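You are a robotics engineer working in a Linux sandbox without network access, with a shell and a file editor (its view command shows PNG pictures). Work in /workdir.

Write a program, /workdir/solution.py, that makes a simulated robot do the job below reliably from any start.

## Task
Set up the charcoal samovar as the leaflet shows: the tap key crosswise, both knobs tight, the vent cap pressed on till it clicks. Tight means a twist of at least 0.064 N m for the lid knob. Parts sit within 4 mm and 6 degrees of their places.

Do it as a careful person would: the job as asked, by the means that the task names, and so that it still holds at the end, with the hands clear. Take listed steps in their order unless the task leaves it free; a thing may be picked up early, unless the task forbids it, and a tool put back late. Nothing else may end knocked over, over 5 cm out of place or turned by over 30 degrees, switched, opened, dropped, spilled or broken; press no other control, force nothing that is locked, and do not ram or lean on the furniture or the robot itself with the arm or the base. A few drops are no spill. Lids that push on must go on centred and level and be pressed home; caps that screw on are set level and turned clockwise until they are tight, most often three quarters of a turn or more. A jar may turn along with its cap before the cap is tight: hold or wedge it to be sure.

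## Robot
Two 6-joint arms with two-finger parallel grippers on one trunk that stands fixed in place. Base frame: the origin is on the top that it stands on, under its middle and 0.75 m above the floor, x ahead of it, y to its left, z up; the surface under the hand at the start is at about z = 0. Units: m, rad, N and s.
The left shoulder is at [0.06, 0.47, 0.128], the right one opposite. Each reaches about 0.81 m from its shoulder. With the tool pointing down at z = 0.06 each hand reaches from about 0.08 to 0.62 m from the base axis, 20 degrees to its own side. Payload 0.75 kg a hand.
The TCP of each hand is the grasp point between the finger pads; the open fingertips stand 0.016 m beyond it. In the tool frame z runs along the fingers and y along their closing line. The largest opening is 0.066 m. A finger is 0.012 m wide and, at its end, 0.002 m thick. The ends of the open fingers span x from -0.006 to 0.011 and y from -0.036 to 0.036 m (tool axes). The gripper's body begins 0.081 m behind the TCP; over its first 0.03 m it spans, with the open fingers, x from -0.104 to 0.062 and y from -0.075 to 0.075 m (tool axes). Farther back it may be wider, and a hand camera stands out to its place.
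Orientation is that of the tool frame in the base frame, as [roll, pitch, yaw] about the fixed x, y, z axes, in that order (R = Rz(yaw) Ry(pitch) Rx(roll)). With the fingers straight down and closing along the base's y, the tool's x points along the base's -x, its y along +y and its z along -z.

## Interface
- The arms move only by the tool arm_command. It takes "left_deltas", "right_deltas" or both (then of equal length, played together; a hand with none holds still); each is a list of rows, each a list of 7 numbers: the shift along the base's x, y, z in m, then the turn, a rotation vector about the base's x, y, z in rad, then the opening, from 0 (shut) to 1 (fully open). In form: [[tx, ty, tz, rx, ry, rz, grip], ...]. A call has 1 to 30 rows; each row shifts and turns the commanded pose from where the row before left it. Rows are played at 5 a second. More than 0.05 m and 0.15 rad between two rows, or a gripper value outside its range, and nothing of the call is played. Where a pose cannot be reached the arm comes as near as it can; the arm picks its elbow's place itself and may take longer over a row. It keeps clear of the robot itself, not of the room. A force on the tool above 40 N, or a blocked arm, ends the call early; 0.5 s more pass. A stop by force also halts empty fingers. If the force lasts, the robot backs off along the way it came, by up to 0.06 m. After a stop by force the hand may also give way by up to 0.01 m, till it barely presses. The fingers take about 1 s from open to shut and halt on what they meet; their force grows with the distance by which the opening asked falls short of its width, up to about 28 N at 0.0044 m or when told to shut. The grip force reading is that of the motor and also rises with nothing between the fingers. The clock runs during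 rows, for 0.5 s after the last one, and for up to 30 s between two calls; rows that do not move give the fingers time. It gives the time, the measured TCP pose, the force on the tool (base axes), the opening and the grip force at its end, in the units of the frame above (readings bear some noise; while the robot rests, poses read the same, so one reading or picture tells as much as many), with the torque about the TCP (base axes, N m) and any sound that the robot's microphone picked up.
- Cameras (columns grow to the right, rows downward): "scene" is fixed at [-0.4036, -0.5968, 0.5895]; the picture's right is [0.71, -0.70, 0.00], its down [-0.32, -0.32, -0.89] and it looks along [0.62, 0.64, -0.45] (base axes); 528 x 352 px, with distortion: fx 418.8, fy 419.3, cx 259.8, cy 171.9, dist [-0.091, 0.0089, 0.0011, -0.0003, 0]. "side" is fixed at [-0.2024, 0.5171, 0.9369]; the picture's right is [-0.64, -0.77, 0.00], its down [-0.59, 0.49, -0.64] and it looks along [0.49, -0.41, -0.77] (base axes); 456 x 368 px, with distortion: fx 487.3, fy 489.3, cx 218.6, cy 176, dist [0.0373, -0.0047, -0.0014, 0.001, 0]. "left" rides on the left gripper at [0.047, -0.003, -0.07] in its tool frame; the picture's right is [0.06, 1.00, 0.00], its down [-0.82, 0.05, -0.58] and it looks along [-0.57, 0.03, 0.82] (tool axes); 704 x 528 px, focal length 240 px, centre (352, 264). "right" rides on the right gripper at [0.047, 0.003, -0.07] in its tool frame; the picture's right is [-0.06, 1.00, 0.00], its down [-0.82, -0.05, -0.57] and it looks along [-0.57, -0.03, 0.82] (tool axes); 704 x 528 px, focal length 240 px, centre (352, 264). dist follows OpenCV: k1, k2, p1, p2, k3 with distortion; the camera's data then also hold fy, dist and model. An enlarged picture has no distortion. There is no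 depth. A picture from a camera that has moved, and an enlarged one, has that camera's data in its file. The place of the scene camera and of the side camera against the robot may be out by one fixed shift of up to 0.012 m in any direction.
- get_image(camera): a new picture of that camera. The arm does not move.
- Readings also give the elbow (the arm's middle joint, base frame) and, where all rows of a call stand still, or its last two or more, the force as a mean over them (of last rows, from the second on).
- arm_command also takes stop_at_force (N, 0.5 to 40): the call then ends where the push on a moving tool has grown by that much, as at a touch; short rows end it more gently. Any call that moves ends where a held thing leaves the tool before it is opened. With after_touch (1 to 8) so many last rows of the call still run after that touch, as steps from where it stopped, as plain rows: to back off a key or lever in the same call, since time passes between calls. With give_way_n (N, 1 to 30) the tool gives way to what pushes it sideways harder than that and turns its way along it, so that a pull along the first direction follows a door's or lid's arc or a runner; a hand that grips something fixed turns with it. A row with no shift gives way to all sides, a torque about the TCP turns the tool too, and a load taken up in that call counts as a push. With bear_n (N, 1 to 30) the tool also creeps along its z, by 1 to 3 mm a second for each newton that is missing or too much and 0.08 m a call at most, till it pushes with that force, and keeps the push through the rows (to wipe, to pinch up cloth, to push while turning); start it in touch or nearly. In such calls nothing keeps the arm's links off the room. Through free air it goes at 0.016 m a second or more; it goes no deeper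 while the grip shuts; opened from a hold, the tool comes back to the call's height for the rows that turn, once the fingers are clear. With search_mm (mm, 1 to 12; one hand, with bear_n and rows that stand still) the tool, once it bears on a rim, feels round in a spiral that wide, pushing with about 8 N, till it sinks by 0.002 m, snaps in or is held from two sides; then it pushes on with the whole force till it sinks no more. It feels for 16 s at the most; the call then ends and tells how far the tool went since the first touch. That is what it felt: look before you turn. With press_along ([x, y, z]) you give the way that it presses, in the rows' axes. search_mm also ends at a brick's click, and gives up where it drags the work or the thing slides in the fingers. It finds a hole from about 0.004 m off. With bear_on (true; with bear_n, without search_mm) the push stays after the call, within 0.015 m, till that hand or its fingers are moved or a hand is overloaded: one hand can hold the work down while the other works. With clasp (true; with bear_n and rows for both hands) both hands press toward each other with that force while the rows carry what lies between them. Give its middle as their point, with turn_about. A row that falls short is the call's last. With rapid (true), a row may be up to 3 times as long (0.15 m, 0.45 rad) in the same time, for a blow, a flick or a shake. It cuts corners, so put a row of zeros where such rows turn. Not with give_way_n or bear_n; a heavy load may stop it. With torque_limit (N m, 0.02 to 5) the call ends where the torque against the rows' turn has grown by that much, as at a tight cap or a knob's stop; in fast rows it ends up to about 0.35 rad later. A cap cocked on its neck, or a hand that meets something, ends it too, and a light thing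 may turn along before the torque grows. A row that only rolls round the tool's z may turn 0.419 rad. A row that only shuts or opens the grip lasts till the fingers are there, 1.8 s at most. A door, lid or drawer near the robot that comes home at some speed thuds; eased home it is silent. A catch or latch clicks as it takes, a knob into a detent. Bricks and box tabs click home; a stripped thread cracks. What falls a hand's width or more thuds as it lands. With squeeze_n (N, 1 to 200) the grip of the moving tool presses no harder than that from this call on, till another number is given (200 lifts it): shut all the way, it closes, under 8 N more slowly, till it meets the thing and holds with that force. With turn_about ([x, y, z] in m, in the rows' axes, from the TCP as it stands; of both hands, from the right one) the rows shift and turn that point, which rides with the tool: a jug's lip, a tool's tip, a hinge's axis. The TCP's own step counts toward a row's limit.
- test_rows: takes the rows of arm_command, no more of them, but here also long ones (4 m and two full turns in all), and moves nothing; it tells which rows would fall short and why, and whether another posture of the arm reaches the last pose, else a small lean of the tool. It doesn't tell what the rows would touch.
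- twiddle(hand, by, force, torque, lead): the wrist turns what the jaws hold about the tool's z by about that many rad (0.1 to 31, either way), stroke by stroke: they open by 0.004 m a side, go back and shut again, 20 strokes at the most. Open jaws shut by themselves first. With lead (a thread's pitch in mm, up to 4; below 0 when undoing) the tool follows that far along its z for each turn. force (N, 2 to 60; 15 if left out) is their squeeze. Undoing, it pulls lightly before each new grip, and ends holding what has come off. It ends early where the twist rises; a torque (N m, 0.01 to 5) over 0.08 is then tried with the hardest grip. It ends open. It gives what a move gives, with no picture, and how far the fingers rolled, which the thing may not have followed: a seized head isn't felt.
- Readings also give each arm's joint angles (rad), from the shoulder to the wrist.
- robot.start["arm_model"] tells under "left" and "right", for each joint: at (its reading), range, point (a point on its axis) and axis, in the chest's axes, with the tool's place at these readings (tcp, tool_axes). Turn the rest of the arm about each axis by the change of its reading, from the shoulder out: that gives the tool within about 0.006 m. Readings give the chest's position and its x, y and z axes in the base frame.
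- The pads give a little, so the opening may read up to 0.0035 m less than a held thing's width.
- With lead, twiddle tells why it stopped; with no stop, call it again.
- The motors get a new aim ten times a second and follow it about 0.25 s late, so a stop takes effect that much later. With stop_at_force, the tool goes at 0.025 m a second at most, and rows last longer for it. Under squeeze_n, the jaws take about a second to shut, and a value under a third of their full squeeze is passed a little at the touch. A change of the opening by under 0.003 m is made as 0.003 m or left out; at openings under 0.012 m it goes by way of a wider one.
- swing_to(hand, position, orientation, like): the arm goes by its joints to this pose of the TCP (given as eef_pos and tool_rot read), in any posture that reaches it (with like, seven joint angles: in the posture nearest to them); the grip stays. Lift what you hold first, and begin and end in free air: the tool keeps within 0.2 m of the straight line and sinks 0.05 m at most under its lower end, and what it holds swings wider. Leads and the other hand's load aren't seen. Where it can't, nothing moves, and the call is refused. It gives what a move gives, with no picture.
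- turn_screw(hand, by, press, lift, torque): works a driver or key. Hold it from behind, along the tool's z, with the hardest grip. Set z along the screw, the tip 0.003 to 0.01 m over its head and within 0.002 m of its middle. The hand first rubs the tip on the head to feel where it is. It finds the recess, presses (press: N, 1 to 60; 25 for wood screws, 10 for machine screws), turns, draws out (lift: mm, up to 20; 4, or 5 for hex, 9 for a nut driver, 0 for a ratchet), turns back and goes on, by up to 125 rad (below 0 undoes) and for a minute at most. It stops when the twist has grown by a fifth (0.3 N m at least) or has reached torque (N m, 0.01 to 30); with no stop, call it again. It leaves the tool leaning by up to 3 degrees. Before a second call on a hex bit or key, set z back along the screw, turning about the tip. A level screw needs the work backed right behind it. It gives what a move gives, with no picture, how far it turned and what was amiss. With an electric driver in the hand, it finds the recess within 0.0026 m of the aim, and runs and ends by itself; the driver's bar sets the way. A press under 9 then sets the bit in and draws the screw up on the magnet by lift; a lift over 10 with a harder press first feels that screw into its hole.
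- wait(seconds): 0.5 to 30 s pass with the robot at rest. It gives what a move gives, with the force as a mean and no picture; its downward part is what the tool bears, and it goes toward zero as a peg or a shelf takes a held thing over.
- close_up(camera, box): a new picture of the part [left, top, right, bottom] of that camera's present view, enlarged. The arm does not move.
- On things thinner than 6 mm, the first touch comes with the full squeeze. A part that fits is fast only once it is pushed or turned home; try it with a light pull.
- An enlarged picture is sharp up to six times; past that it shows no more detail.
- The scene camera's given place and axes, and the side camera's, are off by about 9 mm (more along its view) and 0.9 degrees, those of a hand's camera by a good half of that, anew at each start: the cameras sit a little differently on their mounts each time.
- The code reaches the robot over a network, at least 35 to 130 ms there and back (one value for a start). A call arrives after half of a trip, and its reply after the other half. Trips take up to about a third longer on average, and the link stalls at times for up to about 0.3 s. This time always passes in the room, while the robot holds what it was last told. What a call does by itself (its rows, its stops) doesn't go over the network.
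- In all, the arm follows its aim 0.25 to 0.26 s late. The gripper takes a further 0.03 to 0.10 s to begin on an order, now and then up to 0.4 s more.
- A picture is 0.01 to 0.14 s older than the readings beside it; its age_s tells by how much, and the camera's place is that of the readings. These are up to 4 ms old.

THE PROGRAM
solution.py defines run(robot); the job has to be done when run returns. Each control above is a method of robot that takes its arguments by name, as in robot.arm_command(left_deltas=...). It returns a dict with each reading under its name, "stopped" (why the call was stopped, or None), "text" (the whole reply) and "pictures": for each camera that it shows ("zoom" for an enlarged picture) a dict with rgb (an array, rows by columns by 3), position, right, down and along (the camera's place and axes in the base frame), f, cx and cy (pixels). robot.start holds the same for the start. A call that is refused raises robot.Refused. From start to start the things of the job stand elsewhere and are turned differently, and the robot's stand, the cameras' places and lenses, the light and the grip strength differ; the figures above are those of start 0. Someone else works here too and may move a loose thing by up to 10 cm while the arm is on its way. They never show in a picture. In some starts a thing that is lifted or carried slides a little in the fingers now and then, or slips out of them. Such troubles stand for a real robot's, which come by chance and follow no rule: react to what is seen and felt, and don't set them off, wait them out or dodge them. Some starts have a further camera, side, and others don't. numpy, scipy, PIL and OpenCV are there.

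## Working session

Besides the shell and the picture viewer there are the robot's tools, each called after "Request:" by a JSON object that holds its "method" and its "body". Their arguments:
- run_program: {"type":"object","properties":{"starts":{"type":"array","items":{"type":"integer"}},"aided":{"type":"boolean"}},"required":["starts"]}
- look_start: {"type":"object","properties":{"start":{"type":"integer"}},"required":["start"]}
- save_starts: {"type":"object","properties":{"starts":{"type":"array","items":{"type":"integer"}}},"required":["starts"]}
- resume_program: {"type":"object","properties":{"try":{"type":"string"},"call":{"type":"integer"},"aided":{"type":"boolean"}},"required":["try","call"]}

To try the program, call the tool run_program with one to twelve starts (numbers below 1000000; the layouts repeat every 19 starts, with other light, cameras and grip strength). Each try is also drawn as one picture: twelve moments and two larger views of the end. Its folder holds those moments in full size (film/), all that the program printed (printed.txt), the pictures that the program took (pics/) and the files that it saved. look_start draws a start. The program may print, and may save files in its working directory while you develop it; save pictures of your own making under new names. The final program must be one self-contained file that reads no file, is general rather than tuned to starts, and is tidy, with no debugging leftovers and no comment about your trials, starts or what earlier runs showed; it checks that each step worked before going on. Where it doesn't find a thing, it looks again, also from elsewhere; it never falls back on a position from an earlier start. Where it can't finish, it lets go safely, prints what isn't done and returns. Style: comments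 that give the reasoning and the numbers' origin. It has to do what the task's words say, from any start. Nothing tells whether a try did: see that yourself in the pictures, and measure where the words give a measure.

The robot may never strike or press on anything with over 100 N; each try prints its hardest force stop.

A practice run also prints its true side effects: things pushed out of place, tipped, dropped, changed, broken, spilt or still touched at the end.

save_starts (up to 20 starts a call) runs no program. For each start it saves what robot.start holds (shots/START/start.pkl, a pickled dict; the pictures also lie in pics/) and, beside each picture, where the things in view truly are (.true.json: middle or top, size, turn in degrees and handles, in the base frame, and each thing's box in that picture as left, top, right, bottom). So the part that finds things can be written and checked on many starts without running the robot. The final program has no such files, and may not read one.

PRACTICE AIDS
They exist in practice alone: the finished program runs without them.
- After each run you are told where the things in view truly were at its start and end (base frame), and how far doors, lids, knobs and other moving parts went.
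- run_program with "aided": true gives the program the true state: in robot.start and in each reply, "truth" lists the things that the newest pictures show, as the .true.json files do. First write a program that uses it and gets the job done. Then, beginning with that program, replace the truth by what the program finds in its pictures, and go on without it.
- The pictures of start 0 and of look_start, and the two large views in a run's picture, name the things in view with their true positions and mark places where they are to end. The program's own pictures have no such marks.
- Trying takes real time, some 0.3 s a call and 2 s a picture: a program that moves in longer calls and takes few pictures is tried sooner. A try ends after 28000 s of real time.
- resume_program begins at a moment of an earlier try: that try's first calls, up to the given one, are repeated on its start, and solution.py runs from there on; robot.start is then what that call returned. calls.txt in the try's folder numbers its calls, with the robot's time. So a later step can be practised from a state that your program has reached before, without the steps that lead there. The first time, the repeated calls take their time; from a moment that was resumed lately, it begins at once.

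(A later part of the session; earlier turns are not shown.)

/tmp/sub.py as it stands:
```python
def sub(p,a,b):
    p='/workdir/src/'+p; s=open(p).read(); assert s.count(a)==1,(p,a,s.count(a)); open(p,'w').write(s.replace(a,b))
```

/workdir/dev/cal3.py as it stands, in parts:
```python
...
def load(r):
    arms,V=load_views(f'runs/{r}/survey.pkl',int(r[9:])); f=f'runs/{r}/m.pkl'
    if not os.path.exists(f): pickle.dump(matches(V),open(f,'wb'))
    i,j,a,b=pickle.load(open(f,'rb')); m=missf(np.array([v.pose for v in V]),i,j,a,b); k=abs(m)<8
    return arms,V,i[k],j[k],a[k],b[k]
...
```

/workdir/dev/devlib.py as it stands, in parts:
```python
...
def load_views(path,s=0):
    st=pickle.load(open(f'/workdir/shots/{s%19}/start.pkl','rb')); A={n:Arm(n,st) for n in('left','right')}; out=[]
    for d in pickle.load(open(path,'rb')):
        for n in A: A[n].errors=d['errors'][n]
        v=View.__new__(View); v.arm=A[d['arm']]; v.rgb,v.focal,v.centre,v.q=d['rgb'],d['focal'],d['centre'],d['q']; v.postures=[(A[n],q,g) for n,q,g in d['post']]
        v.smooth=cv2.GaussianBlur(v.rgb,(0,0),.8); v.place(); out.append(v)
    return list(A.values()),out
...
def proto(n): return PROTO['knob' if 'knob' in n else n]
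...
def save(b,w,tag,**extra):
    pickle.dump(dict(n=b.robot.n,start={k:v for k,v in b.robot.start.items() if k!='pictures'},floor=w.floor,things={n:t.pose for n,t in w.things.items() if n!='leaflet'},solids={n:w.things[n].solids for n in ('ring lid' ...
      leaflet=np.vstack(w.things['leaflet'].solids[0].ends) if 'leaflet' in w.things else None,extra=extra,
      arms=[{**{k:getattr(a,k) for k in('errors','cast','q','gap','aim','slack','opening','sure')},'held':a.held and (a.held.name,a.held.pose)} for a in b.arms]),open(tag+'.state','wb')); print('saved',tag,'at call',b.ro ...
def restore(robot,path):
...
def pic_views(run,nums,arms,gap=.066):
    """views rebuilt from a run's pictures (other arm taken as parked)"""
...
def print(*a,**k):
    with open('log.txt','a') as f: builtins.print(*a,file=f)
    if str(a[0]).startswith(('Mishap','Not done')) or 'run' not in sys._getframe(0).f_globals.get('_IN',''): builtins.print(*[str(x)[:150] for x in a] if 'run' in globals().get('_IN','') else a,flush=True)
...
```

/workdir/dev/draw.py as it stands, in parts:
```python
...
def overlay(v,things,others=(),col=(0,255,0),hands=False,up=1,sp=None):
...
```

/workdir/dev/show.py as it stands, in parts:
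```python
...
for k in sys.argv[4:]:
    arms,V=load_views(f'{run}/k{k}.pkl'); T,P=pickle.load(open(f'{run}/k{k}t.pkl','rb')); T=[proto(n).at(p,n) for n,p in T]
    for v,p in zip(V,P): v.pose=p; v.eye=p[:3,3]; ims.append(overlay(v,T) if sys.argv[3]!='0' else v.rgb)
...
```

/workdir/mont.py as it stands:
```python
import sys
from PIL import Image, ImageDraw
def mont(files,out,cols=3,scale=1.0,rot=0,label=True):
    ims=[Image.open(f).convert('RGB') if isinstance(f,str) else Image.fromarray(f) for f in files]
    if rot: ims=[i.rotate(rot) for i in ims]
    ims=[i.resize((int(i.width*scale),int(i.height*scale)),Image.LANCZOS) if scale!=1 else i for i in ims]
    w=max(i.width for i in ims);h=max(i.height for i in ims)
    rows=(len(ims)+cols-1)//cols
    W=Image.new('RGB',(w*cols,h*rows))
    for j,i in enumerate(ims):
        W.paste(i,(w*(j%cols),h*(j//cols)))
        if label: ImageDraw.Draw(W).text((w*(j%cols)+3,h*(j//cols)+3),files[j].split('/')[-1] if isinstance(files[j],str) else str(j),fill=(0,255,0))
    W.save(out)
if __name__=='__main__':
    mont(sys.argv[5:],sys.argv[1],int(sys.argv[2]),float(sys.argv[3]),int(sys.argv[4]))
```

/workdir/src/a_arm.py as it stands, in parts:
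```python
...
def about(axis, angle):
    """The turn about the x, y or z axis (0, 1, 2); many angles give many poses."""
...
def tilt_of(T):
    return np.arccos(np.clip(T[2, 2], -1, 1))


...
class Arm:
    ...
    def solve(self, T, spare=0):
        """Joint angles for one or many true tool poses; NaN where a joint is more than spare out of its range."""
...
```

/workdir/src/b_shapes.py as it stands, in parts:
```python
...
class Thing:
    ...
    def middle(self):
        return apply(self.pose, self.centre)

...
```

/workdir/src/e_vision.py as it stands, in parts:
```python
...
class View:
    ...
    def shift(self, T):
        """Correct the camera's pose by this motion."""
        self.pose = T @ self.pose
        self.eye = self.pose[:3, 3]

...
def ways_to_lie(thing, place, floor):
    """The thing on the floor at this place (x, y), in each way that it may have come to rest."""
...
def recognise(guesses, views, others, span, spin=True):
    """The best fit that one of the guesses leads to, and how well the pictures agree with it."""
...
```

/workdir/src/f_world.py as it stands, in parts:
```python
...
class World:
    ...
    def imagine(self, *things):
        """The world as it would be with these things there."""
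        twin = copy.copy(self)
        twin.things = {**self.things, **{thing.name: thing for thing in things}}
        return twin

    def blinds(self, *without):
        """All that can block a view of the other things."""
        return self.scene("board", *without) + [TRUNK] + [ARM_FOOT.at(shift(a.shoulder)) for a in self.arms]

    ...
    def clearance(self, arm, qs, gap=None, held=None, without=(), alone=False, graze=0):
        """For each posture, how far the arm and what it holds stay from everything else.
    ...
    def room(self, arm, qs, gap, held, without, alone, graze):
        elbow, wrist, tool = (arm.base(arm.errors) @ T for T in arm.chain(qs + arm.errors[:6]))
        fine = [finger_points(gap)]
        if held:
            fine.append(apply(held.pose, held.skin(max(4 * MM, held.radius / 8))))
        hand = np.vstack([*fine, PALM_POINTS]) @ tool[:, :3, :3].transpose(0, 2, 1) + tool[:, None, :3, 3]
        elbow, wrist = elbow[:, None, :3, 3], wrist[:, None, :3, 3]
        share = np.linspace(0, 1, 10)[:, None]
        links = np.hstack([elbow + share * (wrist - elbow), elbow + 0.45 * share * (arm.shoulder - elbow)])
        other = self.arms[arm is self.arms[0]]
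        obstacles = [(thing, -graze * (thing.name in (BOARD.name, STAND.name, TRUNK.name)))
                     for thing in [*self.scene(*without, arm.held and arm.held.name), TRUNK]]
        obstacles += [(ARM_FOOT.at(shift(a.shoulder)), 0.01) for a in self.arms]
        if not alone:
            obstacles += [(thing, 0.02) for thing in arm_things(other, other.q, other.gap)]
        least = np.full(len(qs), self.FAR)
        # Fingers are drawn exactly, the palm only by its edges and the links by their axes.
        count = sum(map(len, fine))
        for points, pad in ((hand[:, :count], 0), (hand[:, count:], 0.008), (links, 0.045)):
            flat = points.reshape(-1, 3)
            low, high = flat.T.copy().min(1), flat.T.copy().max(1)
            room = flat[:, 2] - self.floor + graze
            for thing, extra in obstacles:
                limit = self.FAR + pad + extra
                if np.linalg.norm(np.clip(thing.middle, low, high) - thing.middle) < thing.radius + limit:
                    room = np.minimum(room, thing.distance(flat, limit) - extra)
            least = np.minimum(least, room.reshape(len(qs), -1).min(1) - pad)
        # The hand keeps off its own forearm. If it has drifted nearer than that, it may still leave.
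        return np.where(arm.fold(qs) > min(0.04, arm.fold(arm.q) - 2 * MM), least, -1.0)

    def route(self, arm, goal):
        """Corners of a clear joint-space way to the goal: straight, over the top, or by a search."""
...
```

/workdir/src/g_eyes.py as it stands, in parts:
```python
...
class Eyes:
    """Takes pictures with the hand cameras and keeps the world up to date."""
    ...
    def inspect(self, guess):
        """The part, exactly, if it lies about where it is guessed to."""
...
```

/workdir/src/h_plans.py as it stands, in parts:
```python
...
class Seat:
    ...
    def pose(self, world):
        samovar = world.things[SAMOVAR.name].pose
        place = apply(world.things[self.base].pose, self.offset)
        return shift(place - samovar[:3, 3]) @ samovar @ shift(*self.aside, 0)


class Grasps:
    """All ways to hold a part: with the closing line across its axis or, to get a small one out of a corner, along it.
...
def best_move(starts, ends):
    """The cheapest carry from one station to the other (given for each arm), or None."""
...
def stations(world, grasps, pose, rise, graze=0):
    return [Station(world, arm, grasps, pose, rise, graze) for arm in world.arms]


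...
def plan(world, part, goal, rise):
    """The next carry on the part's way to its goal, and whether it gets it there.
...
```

```bash
cd /workdir; ls runs/054_start406/pics/*.png | sed 's/.*\///' | sort -n | tail -22 | tr '\n' ' '; F=$(ls runs/054_start406/pics/*.png | sed 's/.*\///' | sort -n | tail -8 | sed 's/^/runs\/054_start406\/pics\//'); python3 mont.py v/a.png 4 0.55 0 $F
```

```text
1458_zoom.png 1461_left.png 1466_right.png 1471_zoom.png 1474_zoom.png 1477_zoom.png 1480_zoom.png 1483_zoom.png 1487_zoom.png 1490_left.png 1495_right.png 1500_zoom.png 1503_zoom.png 1506_zoom.png 1509_zoom.png 1512_zoom.png 1515_zoom.png 1518_left.png 1523_right.png 1528_zoom.png 1531_zoom.png 1534_zoom.png 
```

View /workdir/v/a.png

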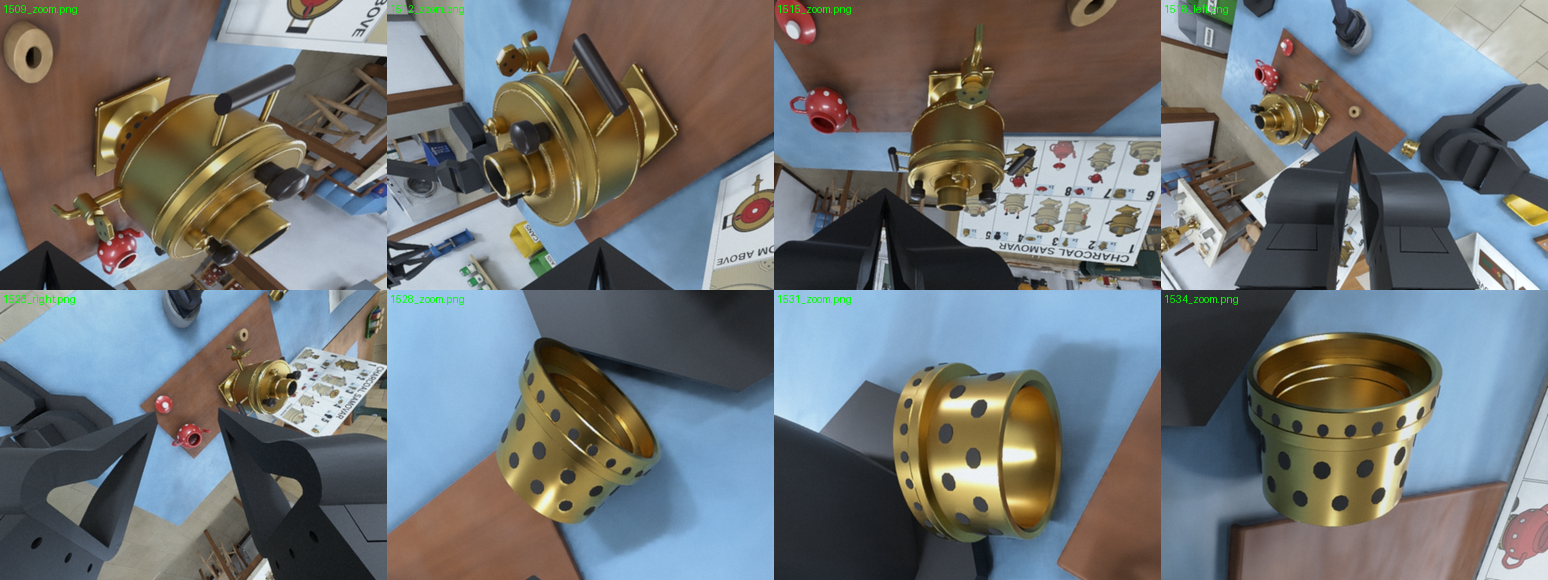

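```bash
cd /workdir; cat > /tmp/t41.py <<'EOF'
import sys; sys.path.insert(0,'/workdir/dev')
from devlib import *
from draw import *
import builtins; print=builtins.print
class Rb: Refused=Exception
run='/workdir/runs/054_start406'
b,w,e=restore(Rb,run+'/s9.state'); os.chdir('/tmp')
views=pic_views(run,[1528,1531,1534],b.arms,0)
g=CROWN.at(shift(.1445,.3674,.029)@shift(-CROWN.centre))
guesses=ways_to_lie(g,g.middle[:2],w.floor)
t,m=recognise(guesses,views,w.blinds('crown'),(.02,.02,.007)); print(t.pose,m)
pickle.dump(t.pose,open('/tmp/crown406.pkl','wb'))
print([a.shoulder for a in b.arms],b.arms[0].errors[12:])
wide=pic_views(run,[1518,1523],b.arms,0)
import inspect; print(inspect.signature(overlay),inspect.signature(mont))
feet=[ARM_FOOT.at(shift(a.shoulder)) for a in b.arms]
mont([overlay(v,feet+[t]) for v in wide+views[:2]],'/workdir/v/a.png',2)
EOF
cat dev/draw.py; python3 /tmp/t41.py
```

```text
from devlib import *
sys.path.insert(0,'/workdir')
from mont import mont
def overlay(v,things,others=(),col=(0,255,0),hands=False,up=1,sp=None):
    im=v.rgb.copy()
    if up!=1: im=cv2.resize(im,None,fx=up,fy=up,interpolation=cv2.INTER_CUBIC)
    for t in things:
        eye=apply(inv(t.pose),v.eye); sc=v.project(t.middle)[1]*up
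        P=apply(t.pose,np.vstack([s.edges(eye,sp or min(9/sc,.005))[0] for s in t.solids])); P=P[v.sees(P,[*things,*others])]
        for u in (v.project(P)[0]+.5)*up-.5: cv2.circle(im,tuple(np.rint(u*16).astype(int)),14,col,-1,cv2.LINE_AA,4)
    if hands:
        for t in v.arms:
            P=apply(t.pose,t.skin(.002)); u,s=v.project(P)
            for u in (u[v.shows(u)&(s<v.focal/.01)]+.5)*up-.5: cv2.circle(im,tuple(np.rint(u*16).astype(int)),14,(255,0,255),-1,cv2.LINE_AA,4)
    return im
def side(v,t,ra,rb,res=.1,grid=5,over=True):
    """rectify on the plane through the thing's axis that faces the camera (mm)"""
    e=apply(inv(t.pose),v.eye); a=unit(np.array([-e[1],e[0],0]))
    u=np.arange(ra[0],ra[1],res); w=np.arange(rb[1],rb[0],-res)
    P=apply(t.pose,(u[None,:,None]*a+w[:,None,None]*UP)*MM); im=cv2.remap(v.rgb,v.project(P)[0].astype(np.float32),None,cv2.INTER_CUBIC)
    ov=im.copy()
    for g in np.arange(np.ceil(ra[0]/grid),ra[1]/grid)*grid:
        k=int(round((g-ra[0])/res)); cv2.line(ov,(k,0),(k,len(w)),(0,255,255),1); cv2.putText(im,'%d'%g,(k+1,10),0,.35,(0,255,0))
    for g in np.arange(np.ceil(rb[0]/grid),rb[1]/grid)*grid:
        k=int(round((rb[1]-g)/res)); cv2.line(ov,(0,k),(len(u),k),(0,255,255),1); cv2.putText(im,'%d'%g,(1,k-1),0,.35,(0,255,0))
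    return cv2.addWeighted(im,.75,ov,.25,0)
def plane(v,pose,a,bb,ra,rb,res=.2,grid=10):
    u=np.arange(ra[0],ra[1],res); w=np.arange(rb[1],rb[0],-res)
    P=apply(pose,(u[None,:,None]*np.array(a)+w[:,None,None]*np.array(bb))*MM); im=cv2.remap(v.rgb,v.project(P)[0].astype(np.float32),None,cv2.INTER_CUBIC); ov=im.copy()
    for g in np.arange(np.ceil(ra[0]/grid),ra[1]/grid)*grid:
        k=int(round((g-ra[0])/res)); cv2.line(ov,(k,0),(k,len(w)),(0,255,255),1); cv2.putText(im,'%d'%g,(k+1,10),0,.35,(0,255,0))
    for g in np.arange(np.ceil(rb[0]/grid),rb[1]/grid)*grid:
        k=int(round((rb[1]-g)/res)); cv2.line(ov,(0,k),(len(u),k),(0,255,255),1); cv2.putText(im,'%d'%g,(1,k-1),0,.35,(0,255,0))
    return cv2.addWeighted(im,.75,ov,.25,0)
[[-0.05 -0.94 -0.34  0.15]
 [ 0.14 -0.35  0.93  0.35]
 [-0.99 -0.    0.15  0.03]
 [ 0.    0.    0.    1.  ]] 0.6012632006675203
[array([0.06, 0.47, 0.13]), array([ 0.06, -0.47,  0.13])] [ 0.  0.  0. -0. -0.]
(v, things, others=(), col=(0, 255, 0), hands=False, up=1, sp=None) (files, out, cols=3, scale=1.0, rot=0, label=True)
```

```bash
cd /workdir; cat > /tmp/t42.py <<'EOF'
import sys; sys.path.insert(0,'/workdir/dev')
from draw import *
import builtins; print=builtins.print
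from PIL import Image
class Rb: Refused=Exception
run='/workdir/runs/054_start406'
b,w,e=restore(Rb,run+'/s9.state'); os.chdir('/tmp')
t=CROWN.at(pickle.load(open('/tmp/crown406.pkl','rb')))
wide=pic_views(run,[1518,1523],b.arms,0)
feet=[ARM_FOOT.at(shift(a.shoulder)) for a in b.arms]
ims=[overlay(v,feet+[t],up=2) for v in wide]
Image.fromarray(np.hstack([ims[0][100:900,700:],ims[1][:800,:700]])).save('/workdir/v/a.png')
for a in b.arms: a.q=Eyes.REST*a.mirror
w.things['crown']=t
G=Grasps(t); print(len(G.poses))
for graze in (0,3.5e-3):
    st=stations(w,G,t.pose,.038,graze)
    for s in st:
        ok=np.isfinite(s.rough); print(s.arm.name,ok.sum())
        if ok.any():
            qs=s.qs[:3,ok]; room=w.clearance(s.arm,qs.reshape(-1,6),.066,alone=True,graze=graze).reshape(3,-1).min(0); print(np.sort(room)[::-1][:10]*1e3)
    print(best_move(st,st))
EOF
python3 /tmp/t42.py
```

```text
3736
left 2263
[5.64 5.64 5.64 5.64 5.64 5.64 5.64 5.64 5.64 5.64]
right 0
None
left 2263
[5.64 5.64 5.64 5.64 5.64 5.64 5.64 5.64 5.64 5.64]
right 0
None
```

View /workdir/v/a.png

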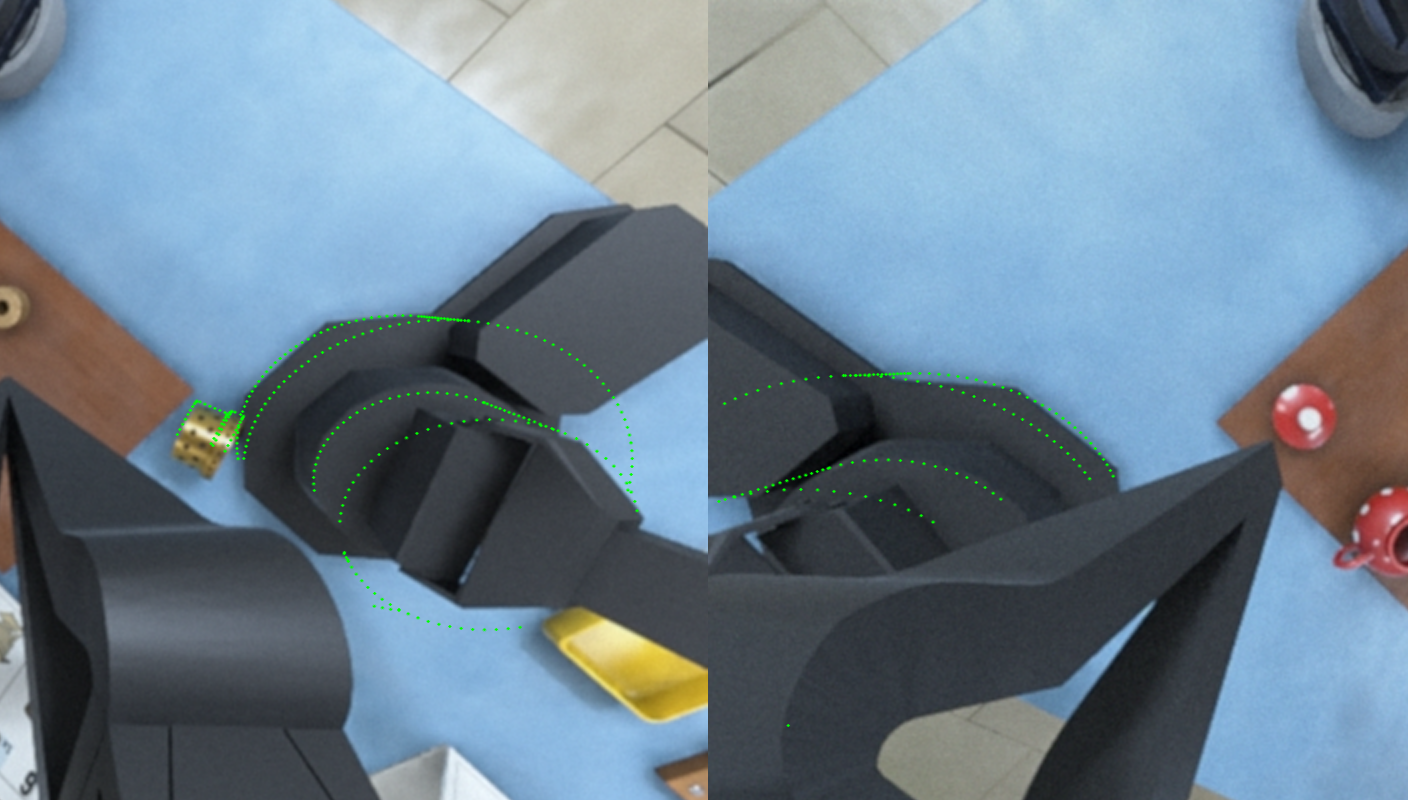

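```bash
cd /workdir; cat > /tmp/e2.py <<'EOF'
import sys; sys.path.insert(0,'/tmp')
from sub import sub
sub('f_world.py','''(ARM_FOOT.at(shift(a.shoulder)), 0.01) for a''','''(ARM_FOOT.at(shift(a.shoulder)), 0.01 - 2.2 * graze) for a''')
EOF
python3 /tmp/e2.py; cat > /tmp/t43.py <<'EOF'
import sys; sys.path.insert(0,'/workdir/dev')
from devlib import *
import builtins; print=builtins.print
class Rb: Refused=Exception
run='/workdir/runs/054_start406'
b,w,e=restore(Rb,run+'/s9.state'); os.chdir('/tmp')
t=CROWN.at(pickle.load(open('/tmp/crown406.pkl','rb')))
for a in b.arms: a.q=Eyes.REST*a.mirror
for ang in (0,60,90,180,270):
    p=t.at(shift(t.middle)@about(2,ang*DEG)@shift(-t.middle)@t.pose)
    w2=w.imagine(p); out=[]; t0=time.time()
    try:
        for n in range(4):
            seat=SEATS['crown']; mv,final=plan(w2,w2.things['crown'],seat.pose(w2),seat.rise)
            out.append(f"{mv.part.name[:5]} {mv.arm.name} w{mv.width*1e3:.0f} c{mv.cost:.1f} lean{np.arccos(-mv.grasp[2,2])/DEG:.0f} ->tilt{tilt_of(mv.goal)/DEG:.0f}{' FINAL' if final else ''}")
            a=mv.arm; a.gap=mv.gaps[0]; q=a.solve(mv.part.pose@mv.grasp@shift(0,0,-.035)); w2.route(a,q)
            w3=w2.imagine(); del w3.things['crown']; a.held=mv.part.at(inv(mv.grasp)); a.gap=mv.width; a.q=a.solve(shift(0,0,mv.lift)@mv.part.pose@mv.grasp)
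            out.append(str(len(w3.route(a,a.solve(shift(0,0,.03)@mv.goal@mv.grasp))))); a.held=None; a.q=Eyes.REST*a.mirror
            if final: break
            w2=w2.imagine(mv.part.at(mv.goal))
    except Trouble as e: out.append('TROUBLE '+str(e)); a.held=None; a.q=Eyes.REST*a.mirror
    print(ang,f'{time.time()-t0:.0f}s',' | '.join(out),flush=True)
EOF
python3 /tmp/t43.py; for s in 310 408 409 412; do echo == $s; grep -n -B7 -A3 "Mishap" runs/054_start$s/log.txt | cut -c1-170; done
```

```text
0 7s crown left w55 c5.1 lean85 ->tilt0 FINAL | 3
60 6s crown left w55 c5.7 lean85 ->tilt0 FINAL | 2
90 6s crown left w55 c5.6 lean85 ->tilt0 FINAL | 4
180 8s crown left w62 c5.5 lean25 ->tilt0 FINAL | 2
270 7s crown left w62 c5.5 lean45 ->tilt0 FINAL | 2
== 310
43- locate crown [-0.2 -0.3 -0.3 -0.7 10.  -1.4] 0.8
44- hover [-0.3  0.5 -0.2  4.5 -0.5  0.4]
45- down [-0.3  0.5 -2.2 -8.1 12.5  5.3]
46- locate crown [ 0.3 -0.1 -0.1 -0.8 14.1 -0.5] 0.8
47- miss [ 0.7 -0.6  2.1] 0.31
48-Done: lay crown
49-saved s4 at call 344 t 588.6
50:Mishap: the left arm has no clear way
51-review [-0.6  0.1  0.5  0.  -0.  -1.5] 0.41
52- inspect crown [349.  239.   38.5] 82.62 0.66
53-NO LAY crown 180
== 408
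158- recount crown 0.36
159- inspect crown [106.5 301.8  25.7] 12.76 0.73
160- inspect vent cap [108.9 -14.7  11.8] 0.24 0.8
161-vent cap 16.9 [256.7  29.2 200.4] right True 5.31 lean 25.0 [46.9 46.9]
162- sight vent cap [ 0.2  0.  -0.2  0.2  0.2  0. ] 0.94
163- at [-0.2 -0.1 -0.4  2.  -2.2 -1.2]
164- gap 15.8
165:Mishap: the right arm has no clear way
166-review [ 1.5 -0.1  0.8 -0.  -0.  -3.8] 0.38
167- base samovar [-1.3  0.6 -0.7 -0.  -0.   6.1] 0.53
168- locate ring lid [-1.3  0.2 -1.   4.6  0.1 15.6] 0.61
--
225-saved s10 at call 1346 t 2315.8
226- inspect teapot [ 364.6 -188.5   45.1] 0.53 0.64
227-teapot 53.8 [308.8  28.8 248.8] right True 3.79 lean 40.0 [66. 66.]
228- sight teapot [-0.7 -0.4  1.  -2.4  5.6  1.1] 0.81
229- at [ 0.2 -0.5 -0.   1.8  3.8 -3.4]
230- gap 53.0
231-   # 1382 arm_command stopped in row 15 (right hand): the held thing left the tool; the commanded pose is now the measured one
232:Mishap: the right arm was stopped: stopped in row 15 (right hand): the held thing left the tool; the commanded pose is now the measured one
233-review [-0.3 -0.3  0.1  0.  -0.   5. ] 0.41
234- base samovar [-0.1  0.4 -0.4  0.  -0.  -3.1] 0.7
235- locate crown [-0.2  0.2 -0.4 -1.3 -0.2 -0. ] 0.76
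--
238- inspect teapot [ 435.9 -264.1   43.7] 23.71 0.67
239-teapot 53.8 [308.4  28.9 248.5] right True 3.67 lean 35.0 [66. 66.]
240- sight teapot [-0.3  0.1 -0.   5.3 -1.  -0.6] 0.73
241- at [ 0.3 -0.1 -0.7 -4.4 -3.2  1.7]
242- gap 53.4
243- base crown [ 0.5 -0.  -1.5  7.7 -0.7 -0. ] 0.46
244- locate teapot [  1.3  11.5  -3.5 141.1   4.6 -25.1] 0.44
245:Mishap: the right arm can't reach there
246-review [ 0.7 -0.2  0.8 -0.  -0.   1.9] 0.4
247- base samovar [-0.4 -0.  -0.5  0.   0.  -1.9] 0.78
248- locate crown [-0.9  0.1  1.  -8.4  1.8 -0. ] 0.77
== 409
34- base samovar [ 0.1  2.   0.2 -0.  -0.   9. ] 0.5
35- locate tap key [ -0.4  -2.4   2.6 -48.8  25.6  40. ] 0.57
36- hover [-0.5 -0.4  1.8  1.3  1.  -0.3]
37- down [ -0.8   0.3 -23.5   2.3   2.8   1.6]
38- base samovar [ -0.2  -1.7  -0.3  -0.    0.  -11. ] 0.7
39- locate tap key [  0.3  -3.4   0.5 -88.8 -30.4 -18.8] 0.8
40- miss [ 1.3 -3.4 24.3] 5.56
41:Mishap: the tap key doesn't go in
42-review [-0.2 -0.9 -0.  -0.  -0.  -7.8] 0.43
43- recount crown 0.3
44- inspect crown [190.2 382.5  25.3] 12.4 0.73
== 412
19- locate tap key [   0.8    1.3    1.1 -102.3  -25.7  -34.5] 0.63
20- hover [ 0.3 -0.  -0.  -2.1  8.4  4.3]
21- down [ 0.7 -0.4 -1.8  3.5  0.4  3. ]
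22- base samovar [-0.4  0.9 -0.1  0.   0.  -2.1] 0.76
23- locate tap key [   0.7  -21.8    2.9 -277.5   10.6   10.1] 0.62
24- miss [  0.2 -22.6   4.8] 16.11
25- base samovar [ -1.    0.2  -1.9   0.   -0.  -21.5] 0.18
26:Mishap: the samovar is no longer where it was
27-review [-21.    9.4   0.7   0.   -0.  -90.8] 0.48
28- recount vent cap 0.41
29- inspect tap key [249.6 212.3  53. ] 0.44 0.76
```

```bash
cd /workdir; sed -n 8,45p runs/054_start412/log.txt | cut -c1-170; echo; sed -n 8,62p runs/054_start409/log.txt | cut -c1-170; cat > /tmp/kv.py <<'EOF'
import sys; sys.path.insert(0,'/workdir/dev')
from draw import *
from PIL import Image
run=sys.argv[1]; s=int(run.split('start')[1]); ims=[]
for k in sys.argv[2:]:
    arms,views=load_views(f'{run}/k{k}.pkl',s); th,poses=pickle.load(open(f'{run}/k{k}t.pkl','rb'))
    things=[proto(n).at(p,n) for n,p in th]
    for v,p in zip(views,poses):
        v.shift(p@inv(v.pose)); im=overlay(v,things); im=cv2.resize(im,(528,396),interpolation=cv2.INTER_AREA); cv2.putText(im,f'k{k} {v.arm.name}',(5,15),0,.5,(255,255,0)); ims.append(im)
while len(ims)%3: ims.append(ims[0]*0)
Image.fromarray(np.vstack([np.hstack(ims[i:i+3]) for i in range(0,len(ims),3)])).save('/workdir/v/a.png')
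EOF
python3 /tmp/kv.py runs/054_start412 1 2 3 4
```

```text
 inspect teapot lid [ 239.4 -271.    24.3] 0.29 0.87
Done: find the parts
saved s1 at call 172 t 295.3
 inspect tap key [239.9 203.9  53.4] 0.32 0.79
tap key 5.5 [242.6  29.5  99.7] left True 1.54 lean 0.0 [35.5 21.5]
 sight tap key [-0.2 -0.2 -0.2 -1.1  1.4  0.5] 0.83
 at [ 0.4 -0.2  1.2 -8.7 -8.2 -3. ]
 gap 5.0
 base samovar [-1.1  0.5 -0.1  0.  -0.   4.3] 0.54
 locate tap key [-2.1 -3.4  3.  74.1 33.5  2.2] 0.66
 base samovar [-0.1 -0.5  0.8  0.   0.  -2.4] 0.66
 locate tap key [   0.8    1.3    1.1 -102.3  -25.7  -34.5] 0.63
 hover [ 0.3 -0.  -0.  -2.1  8.4  4.3]
 down [ 0.7 -0.4 -1.8  3.5  0.4  3. ]
 base samovar [-0.4  0.9 -0.1  0.   0.  -2.1] 0.76
 locate tap key [   0.7  -21.8    2.9 -277.5   10.6   10.1] 0.62
 miss [  0.2 -22.6   4.8] 16.11
 base samovar [ -1.    0.2  -1.9   0.   -0.  -21.5] 0.18
Mishap: the samovar is no longer where it was
review [-21.    9.4   0.7   0.   -0.  -90.8] 0.48
 recount vent cap 0.41
 inspect tap key [249.6 212.3  53. ] 0.44 0.76
tap key 5.5 [220.4  50.8 101. ] left True 1.97 lean 0.0 [35.5 21.5]
 sight tap key [-0.1  0.4 -0.   3.1  0.9 -0.3] 0.81
 at [-0.  -0.1 -0.9 -0.5 -0.8 -2.5]
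 gap 5.0
 base samovar [ 0.6 -0.8 -1.2 -0.  -0.  -4. ] 0.64
 locate tap key [ -0.3   0.2   1.2   2.9  -1.1 -11.1] 0.84
 base samovar [ -0.6  -2.8   0.8  -0.   -0.  -15.6] 0.62
 locate tap key [ -0.4  -2.8  -1.9 -10.3   4.3  13.8] 0.76
 hover [  0.2   0.2   1.   -9.8 -11.9   0.1]
 down [  0.    0.2  -1.9 -10.   -0.2   0.8]
 base samovar [0.4 2.  0.  0.  0.  7.6] 0.66
 locate tap key [ 1.2  2.5 -1.2 15.6 -4.2  4.6] 0.83
 miss [0.8 1.2 0.7] 1.48
 base samovar [ 0.1  1.1 -0.2 -0.  -0.   6.1] 0.64
 locate tap key [  0.   -0.9  -0.4 -28.   -6.6 -17.4] 0.8
check tap key [0.8 0.  0.5] 0.63 -1.55

 inspect teapot lid [ 285.4 -188.    24.1] 0.19 0.69
Done: find the parts
saved s1 at call 178 t 299.0
 recount crown 0.29
 inspect crown [190.2 382.5  25.4] 12.37 0.76
 inspect tap key [269.6 231.8  53.3] 0.36 0.73
tap key 5.5 [239.7  72.1 101.2] left True 1.64 lean 5.0 [35.5 21.5]
 sight tap key [-0.3 -0.4 -0.3  0.9  1.   0.1] 0.85
 at [ 0.4 -0.1  1.1 -0.2 -0.4  0.2]
 gap 5.1
 base samovar [ 0.5  0.4 -0.7 -0.  -0.   3.6] 0.59
 locate tap key [ -0.3  -0.    0.5   4.9   0.5 -21.7] 0.77
 base samovar [0.6 0.4 1.2 0.  0.  3.1] 0.47
 locate tap key [-2.1  4.1 -1.7 97.  55.4 31.2] 0.55
 hover [-0.4 -0.4 -0.2 -0.2  1.1 -0.5]
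 down [  0.5  -1.3 -26.1   5.9  -3.5  -1.1]
 base samovar [-0.6 -1.2 -0.6 -0.   0.  -6.1] 0.67
 locate tap key [  1.9  -4.4  -1.6 -97.1 -52.4 -22.1] 0.8
 miss [ 2.  -2.6 25.1] 6.53
 base samovar [0.1 0.6 0.8 0.  0.  0. ] 0.5
 locate tap key [ -0.3  -0.8   0.1 -21.9  11.5  -3.3] 0.71
 hover [-0.5  0.1  0.4 -4.1  5.7 -1.6]
 down [  0.5   0.3  -1.6 -16.6   7.9  -2.5]
 base samovar [ 0.4 -0.4 -0.9  0.   0.   2.7] 0.64
 locate tap key [  1.1   5.3  -0.9 134.4  -9.6 -33.3] 0.72
 miss [0.1 5.8 1.5] 8.7
 base samovar [ 0.1  2.   0.2 -0.  -0.   9. ] 0.5
 locate tap key [ -0.4  -2.4   2.6 -48.8  25.6  40. ] 0.57
 hover [-0.5 -0.4  1.8  1.3  1.  -0.3]
 down [ -0.8   0.3 -23.5   2.3   2.8   1.6]
 base samovar [ -0.2  -1.7  -0.3  -0.    0.  -11. ] 0.7
 locate tap key [  0.3  -3.4   0.5 -88.8 -30.4 -18.8] 0.8
 miss [ 1.3 -3.4 24.3] 5.56
Mishap: the tap key doesn't go in
review [-0.2 -0.9 -0.  -0.  -0.  -7.8] 0.43
 recount crown 0.3
 inspect crown [190.2 382.5  25.3] 12.4 0.73
 recount teapot 0.4
 recount first knob 0.41
 inspect tap key [270.  232.1  53.1] 0.37 0.73
tap key 5.5 [240.5  72.1 101. ] left True 2.0 lean 20.0 [35.5 21.5]
 sight tap key [ 0.4 -0.1 -0.1  1.3 -2.5 -2.1] 0.81
 at [ 0.2 -1.1  1.3  3.  -0.6 -2. ]
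 gap 5.1
 base samovar [ 0.1  0.8  0.2 -0.  -0.   6.1] 0.6
 locate tap key [ -0.2   0.    1.1  17.1 -17.8 -47.1] 0.63
 base samovar [ 0.2  0.1 -1.4  0.   0.  -4. ] 0.67
 locate tap key [  0.2   0.1   0.1 -24.1  18.7  54.4] 0.64
 hover [ 0.5 -0.   0.6 -6.8  0.4 -1.8]
 down [ 0.1 -0.4  0.2 -8.6  2.3  0.6]
 base samovar [-0.4 -0.5  1.   0.   0.  -7.1] 0.65
 locate tap key [ -1.3   5.6   0.3  54.7   5.1 -37.6] 0.67
 miss [-1.   5.6 -0.9] 3.63
 base samovar [-0.1  1.3 -0.4  0.   0.  -7.7] 0.49
 locate tap key [  1.4  -3.3   4.  -34.4   4.8  55.8] 0.58
```

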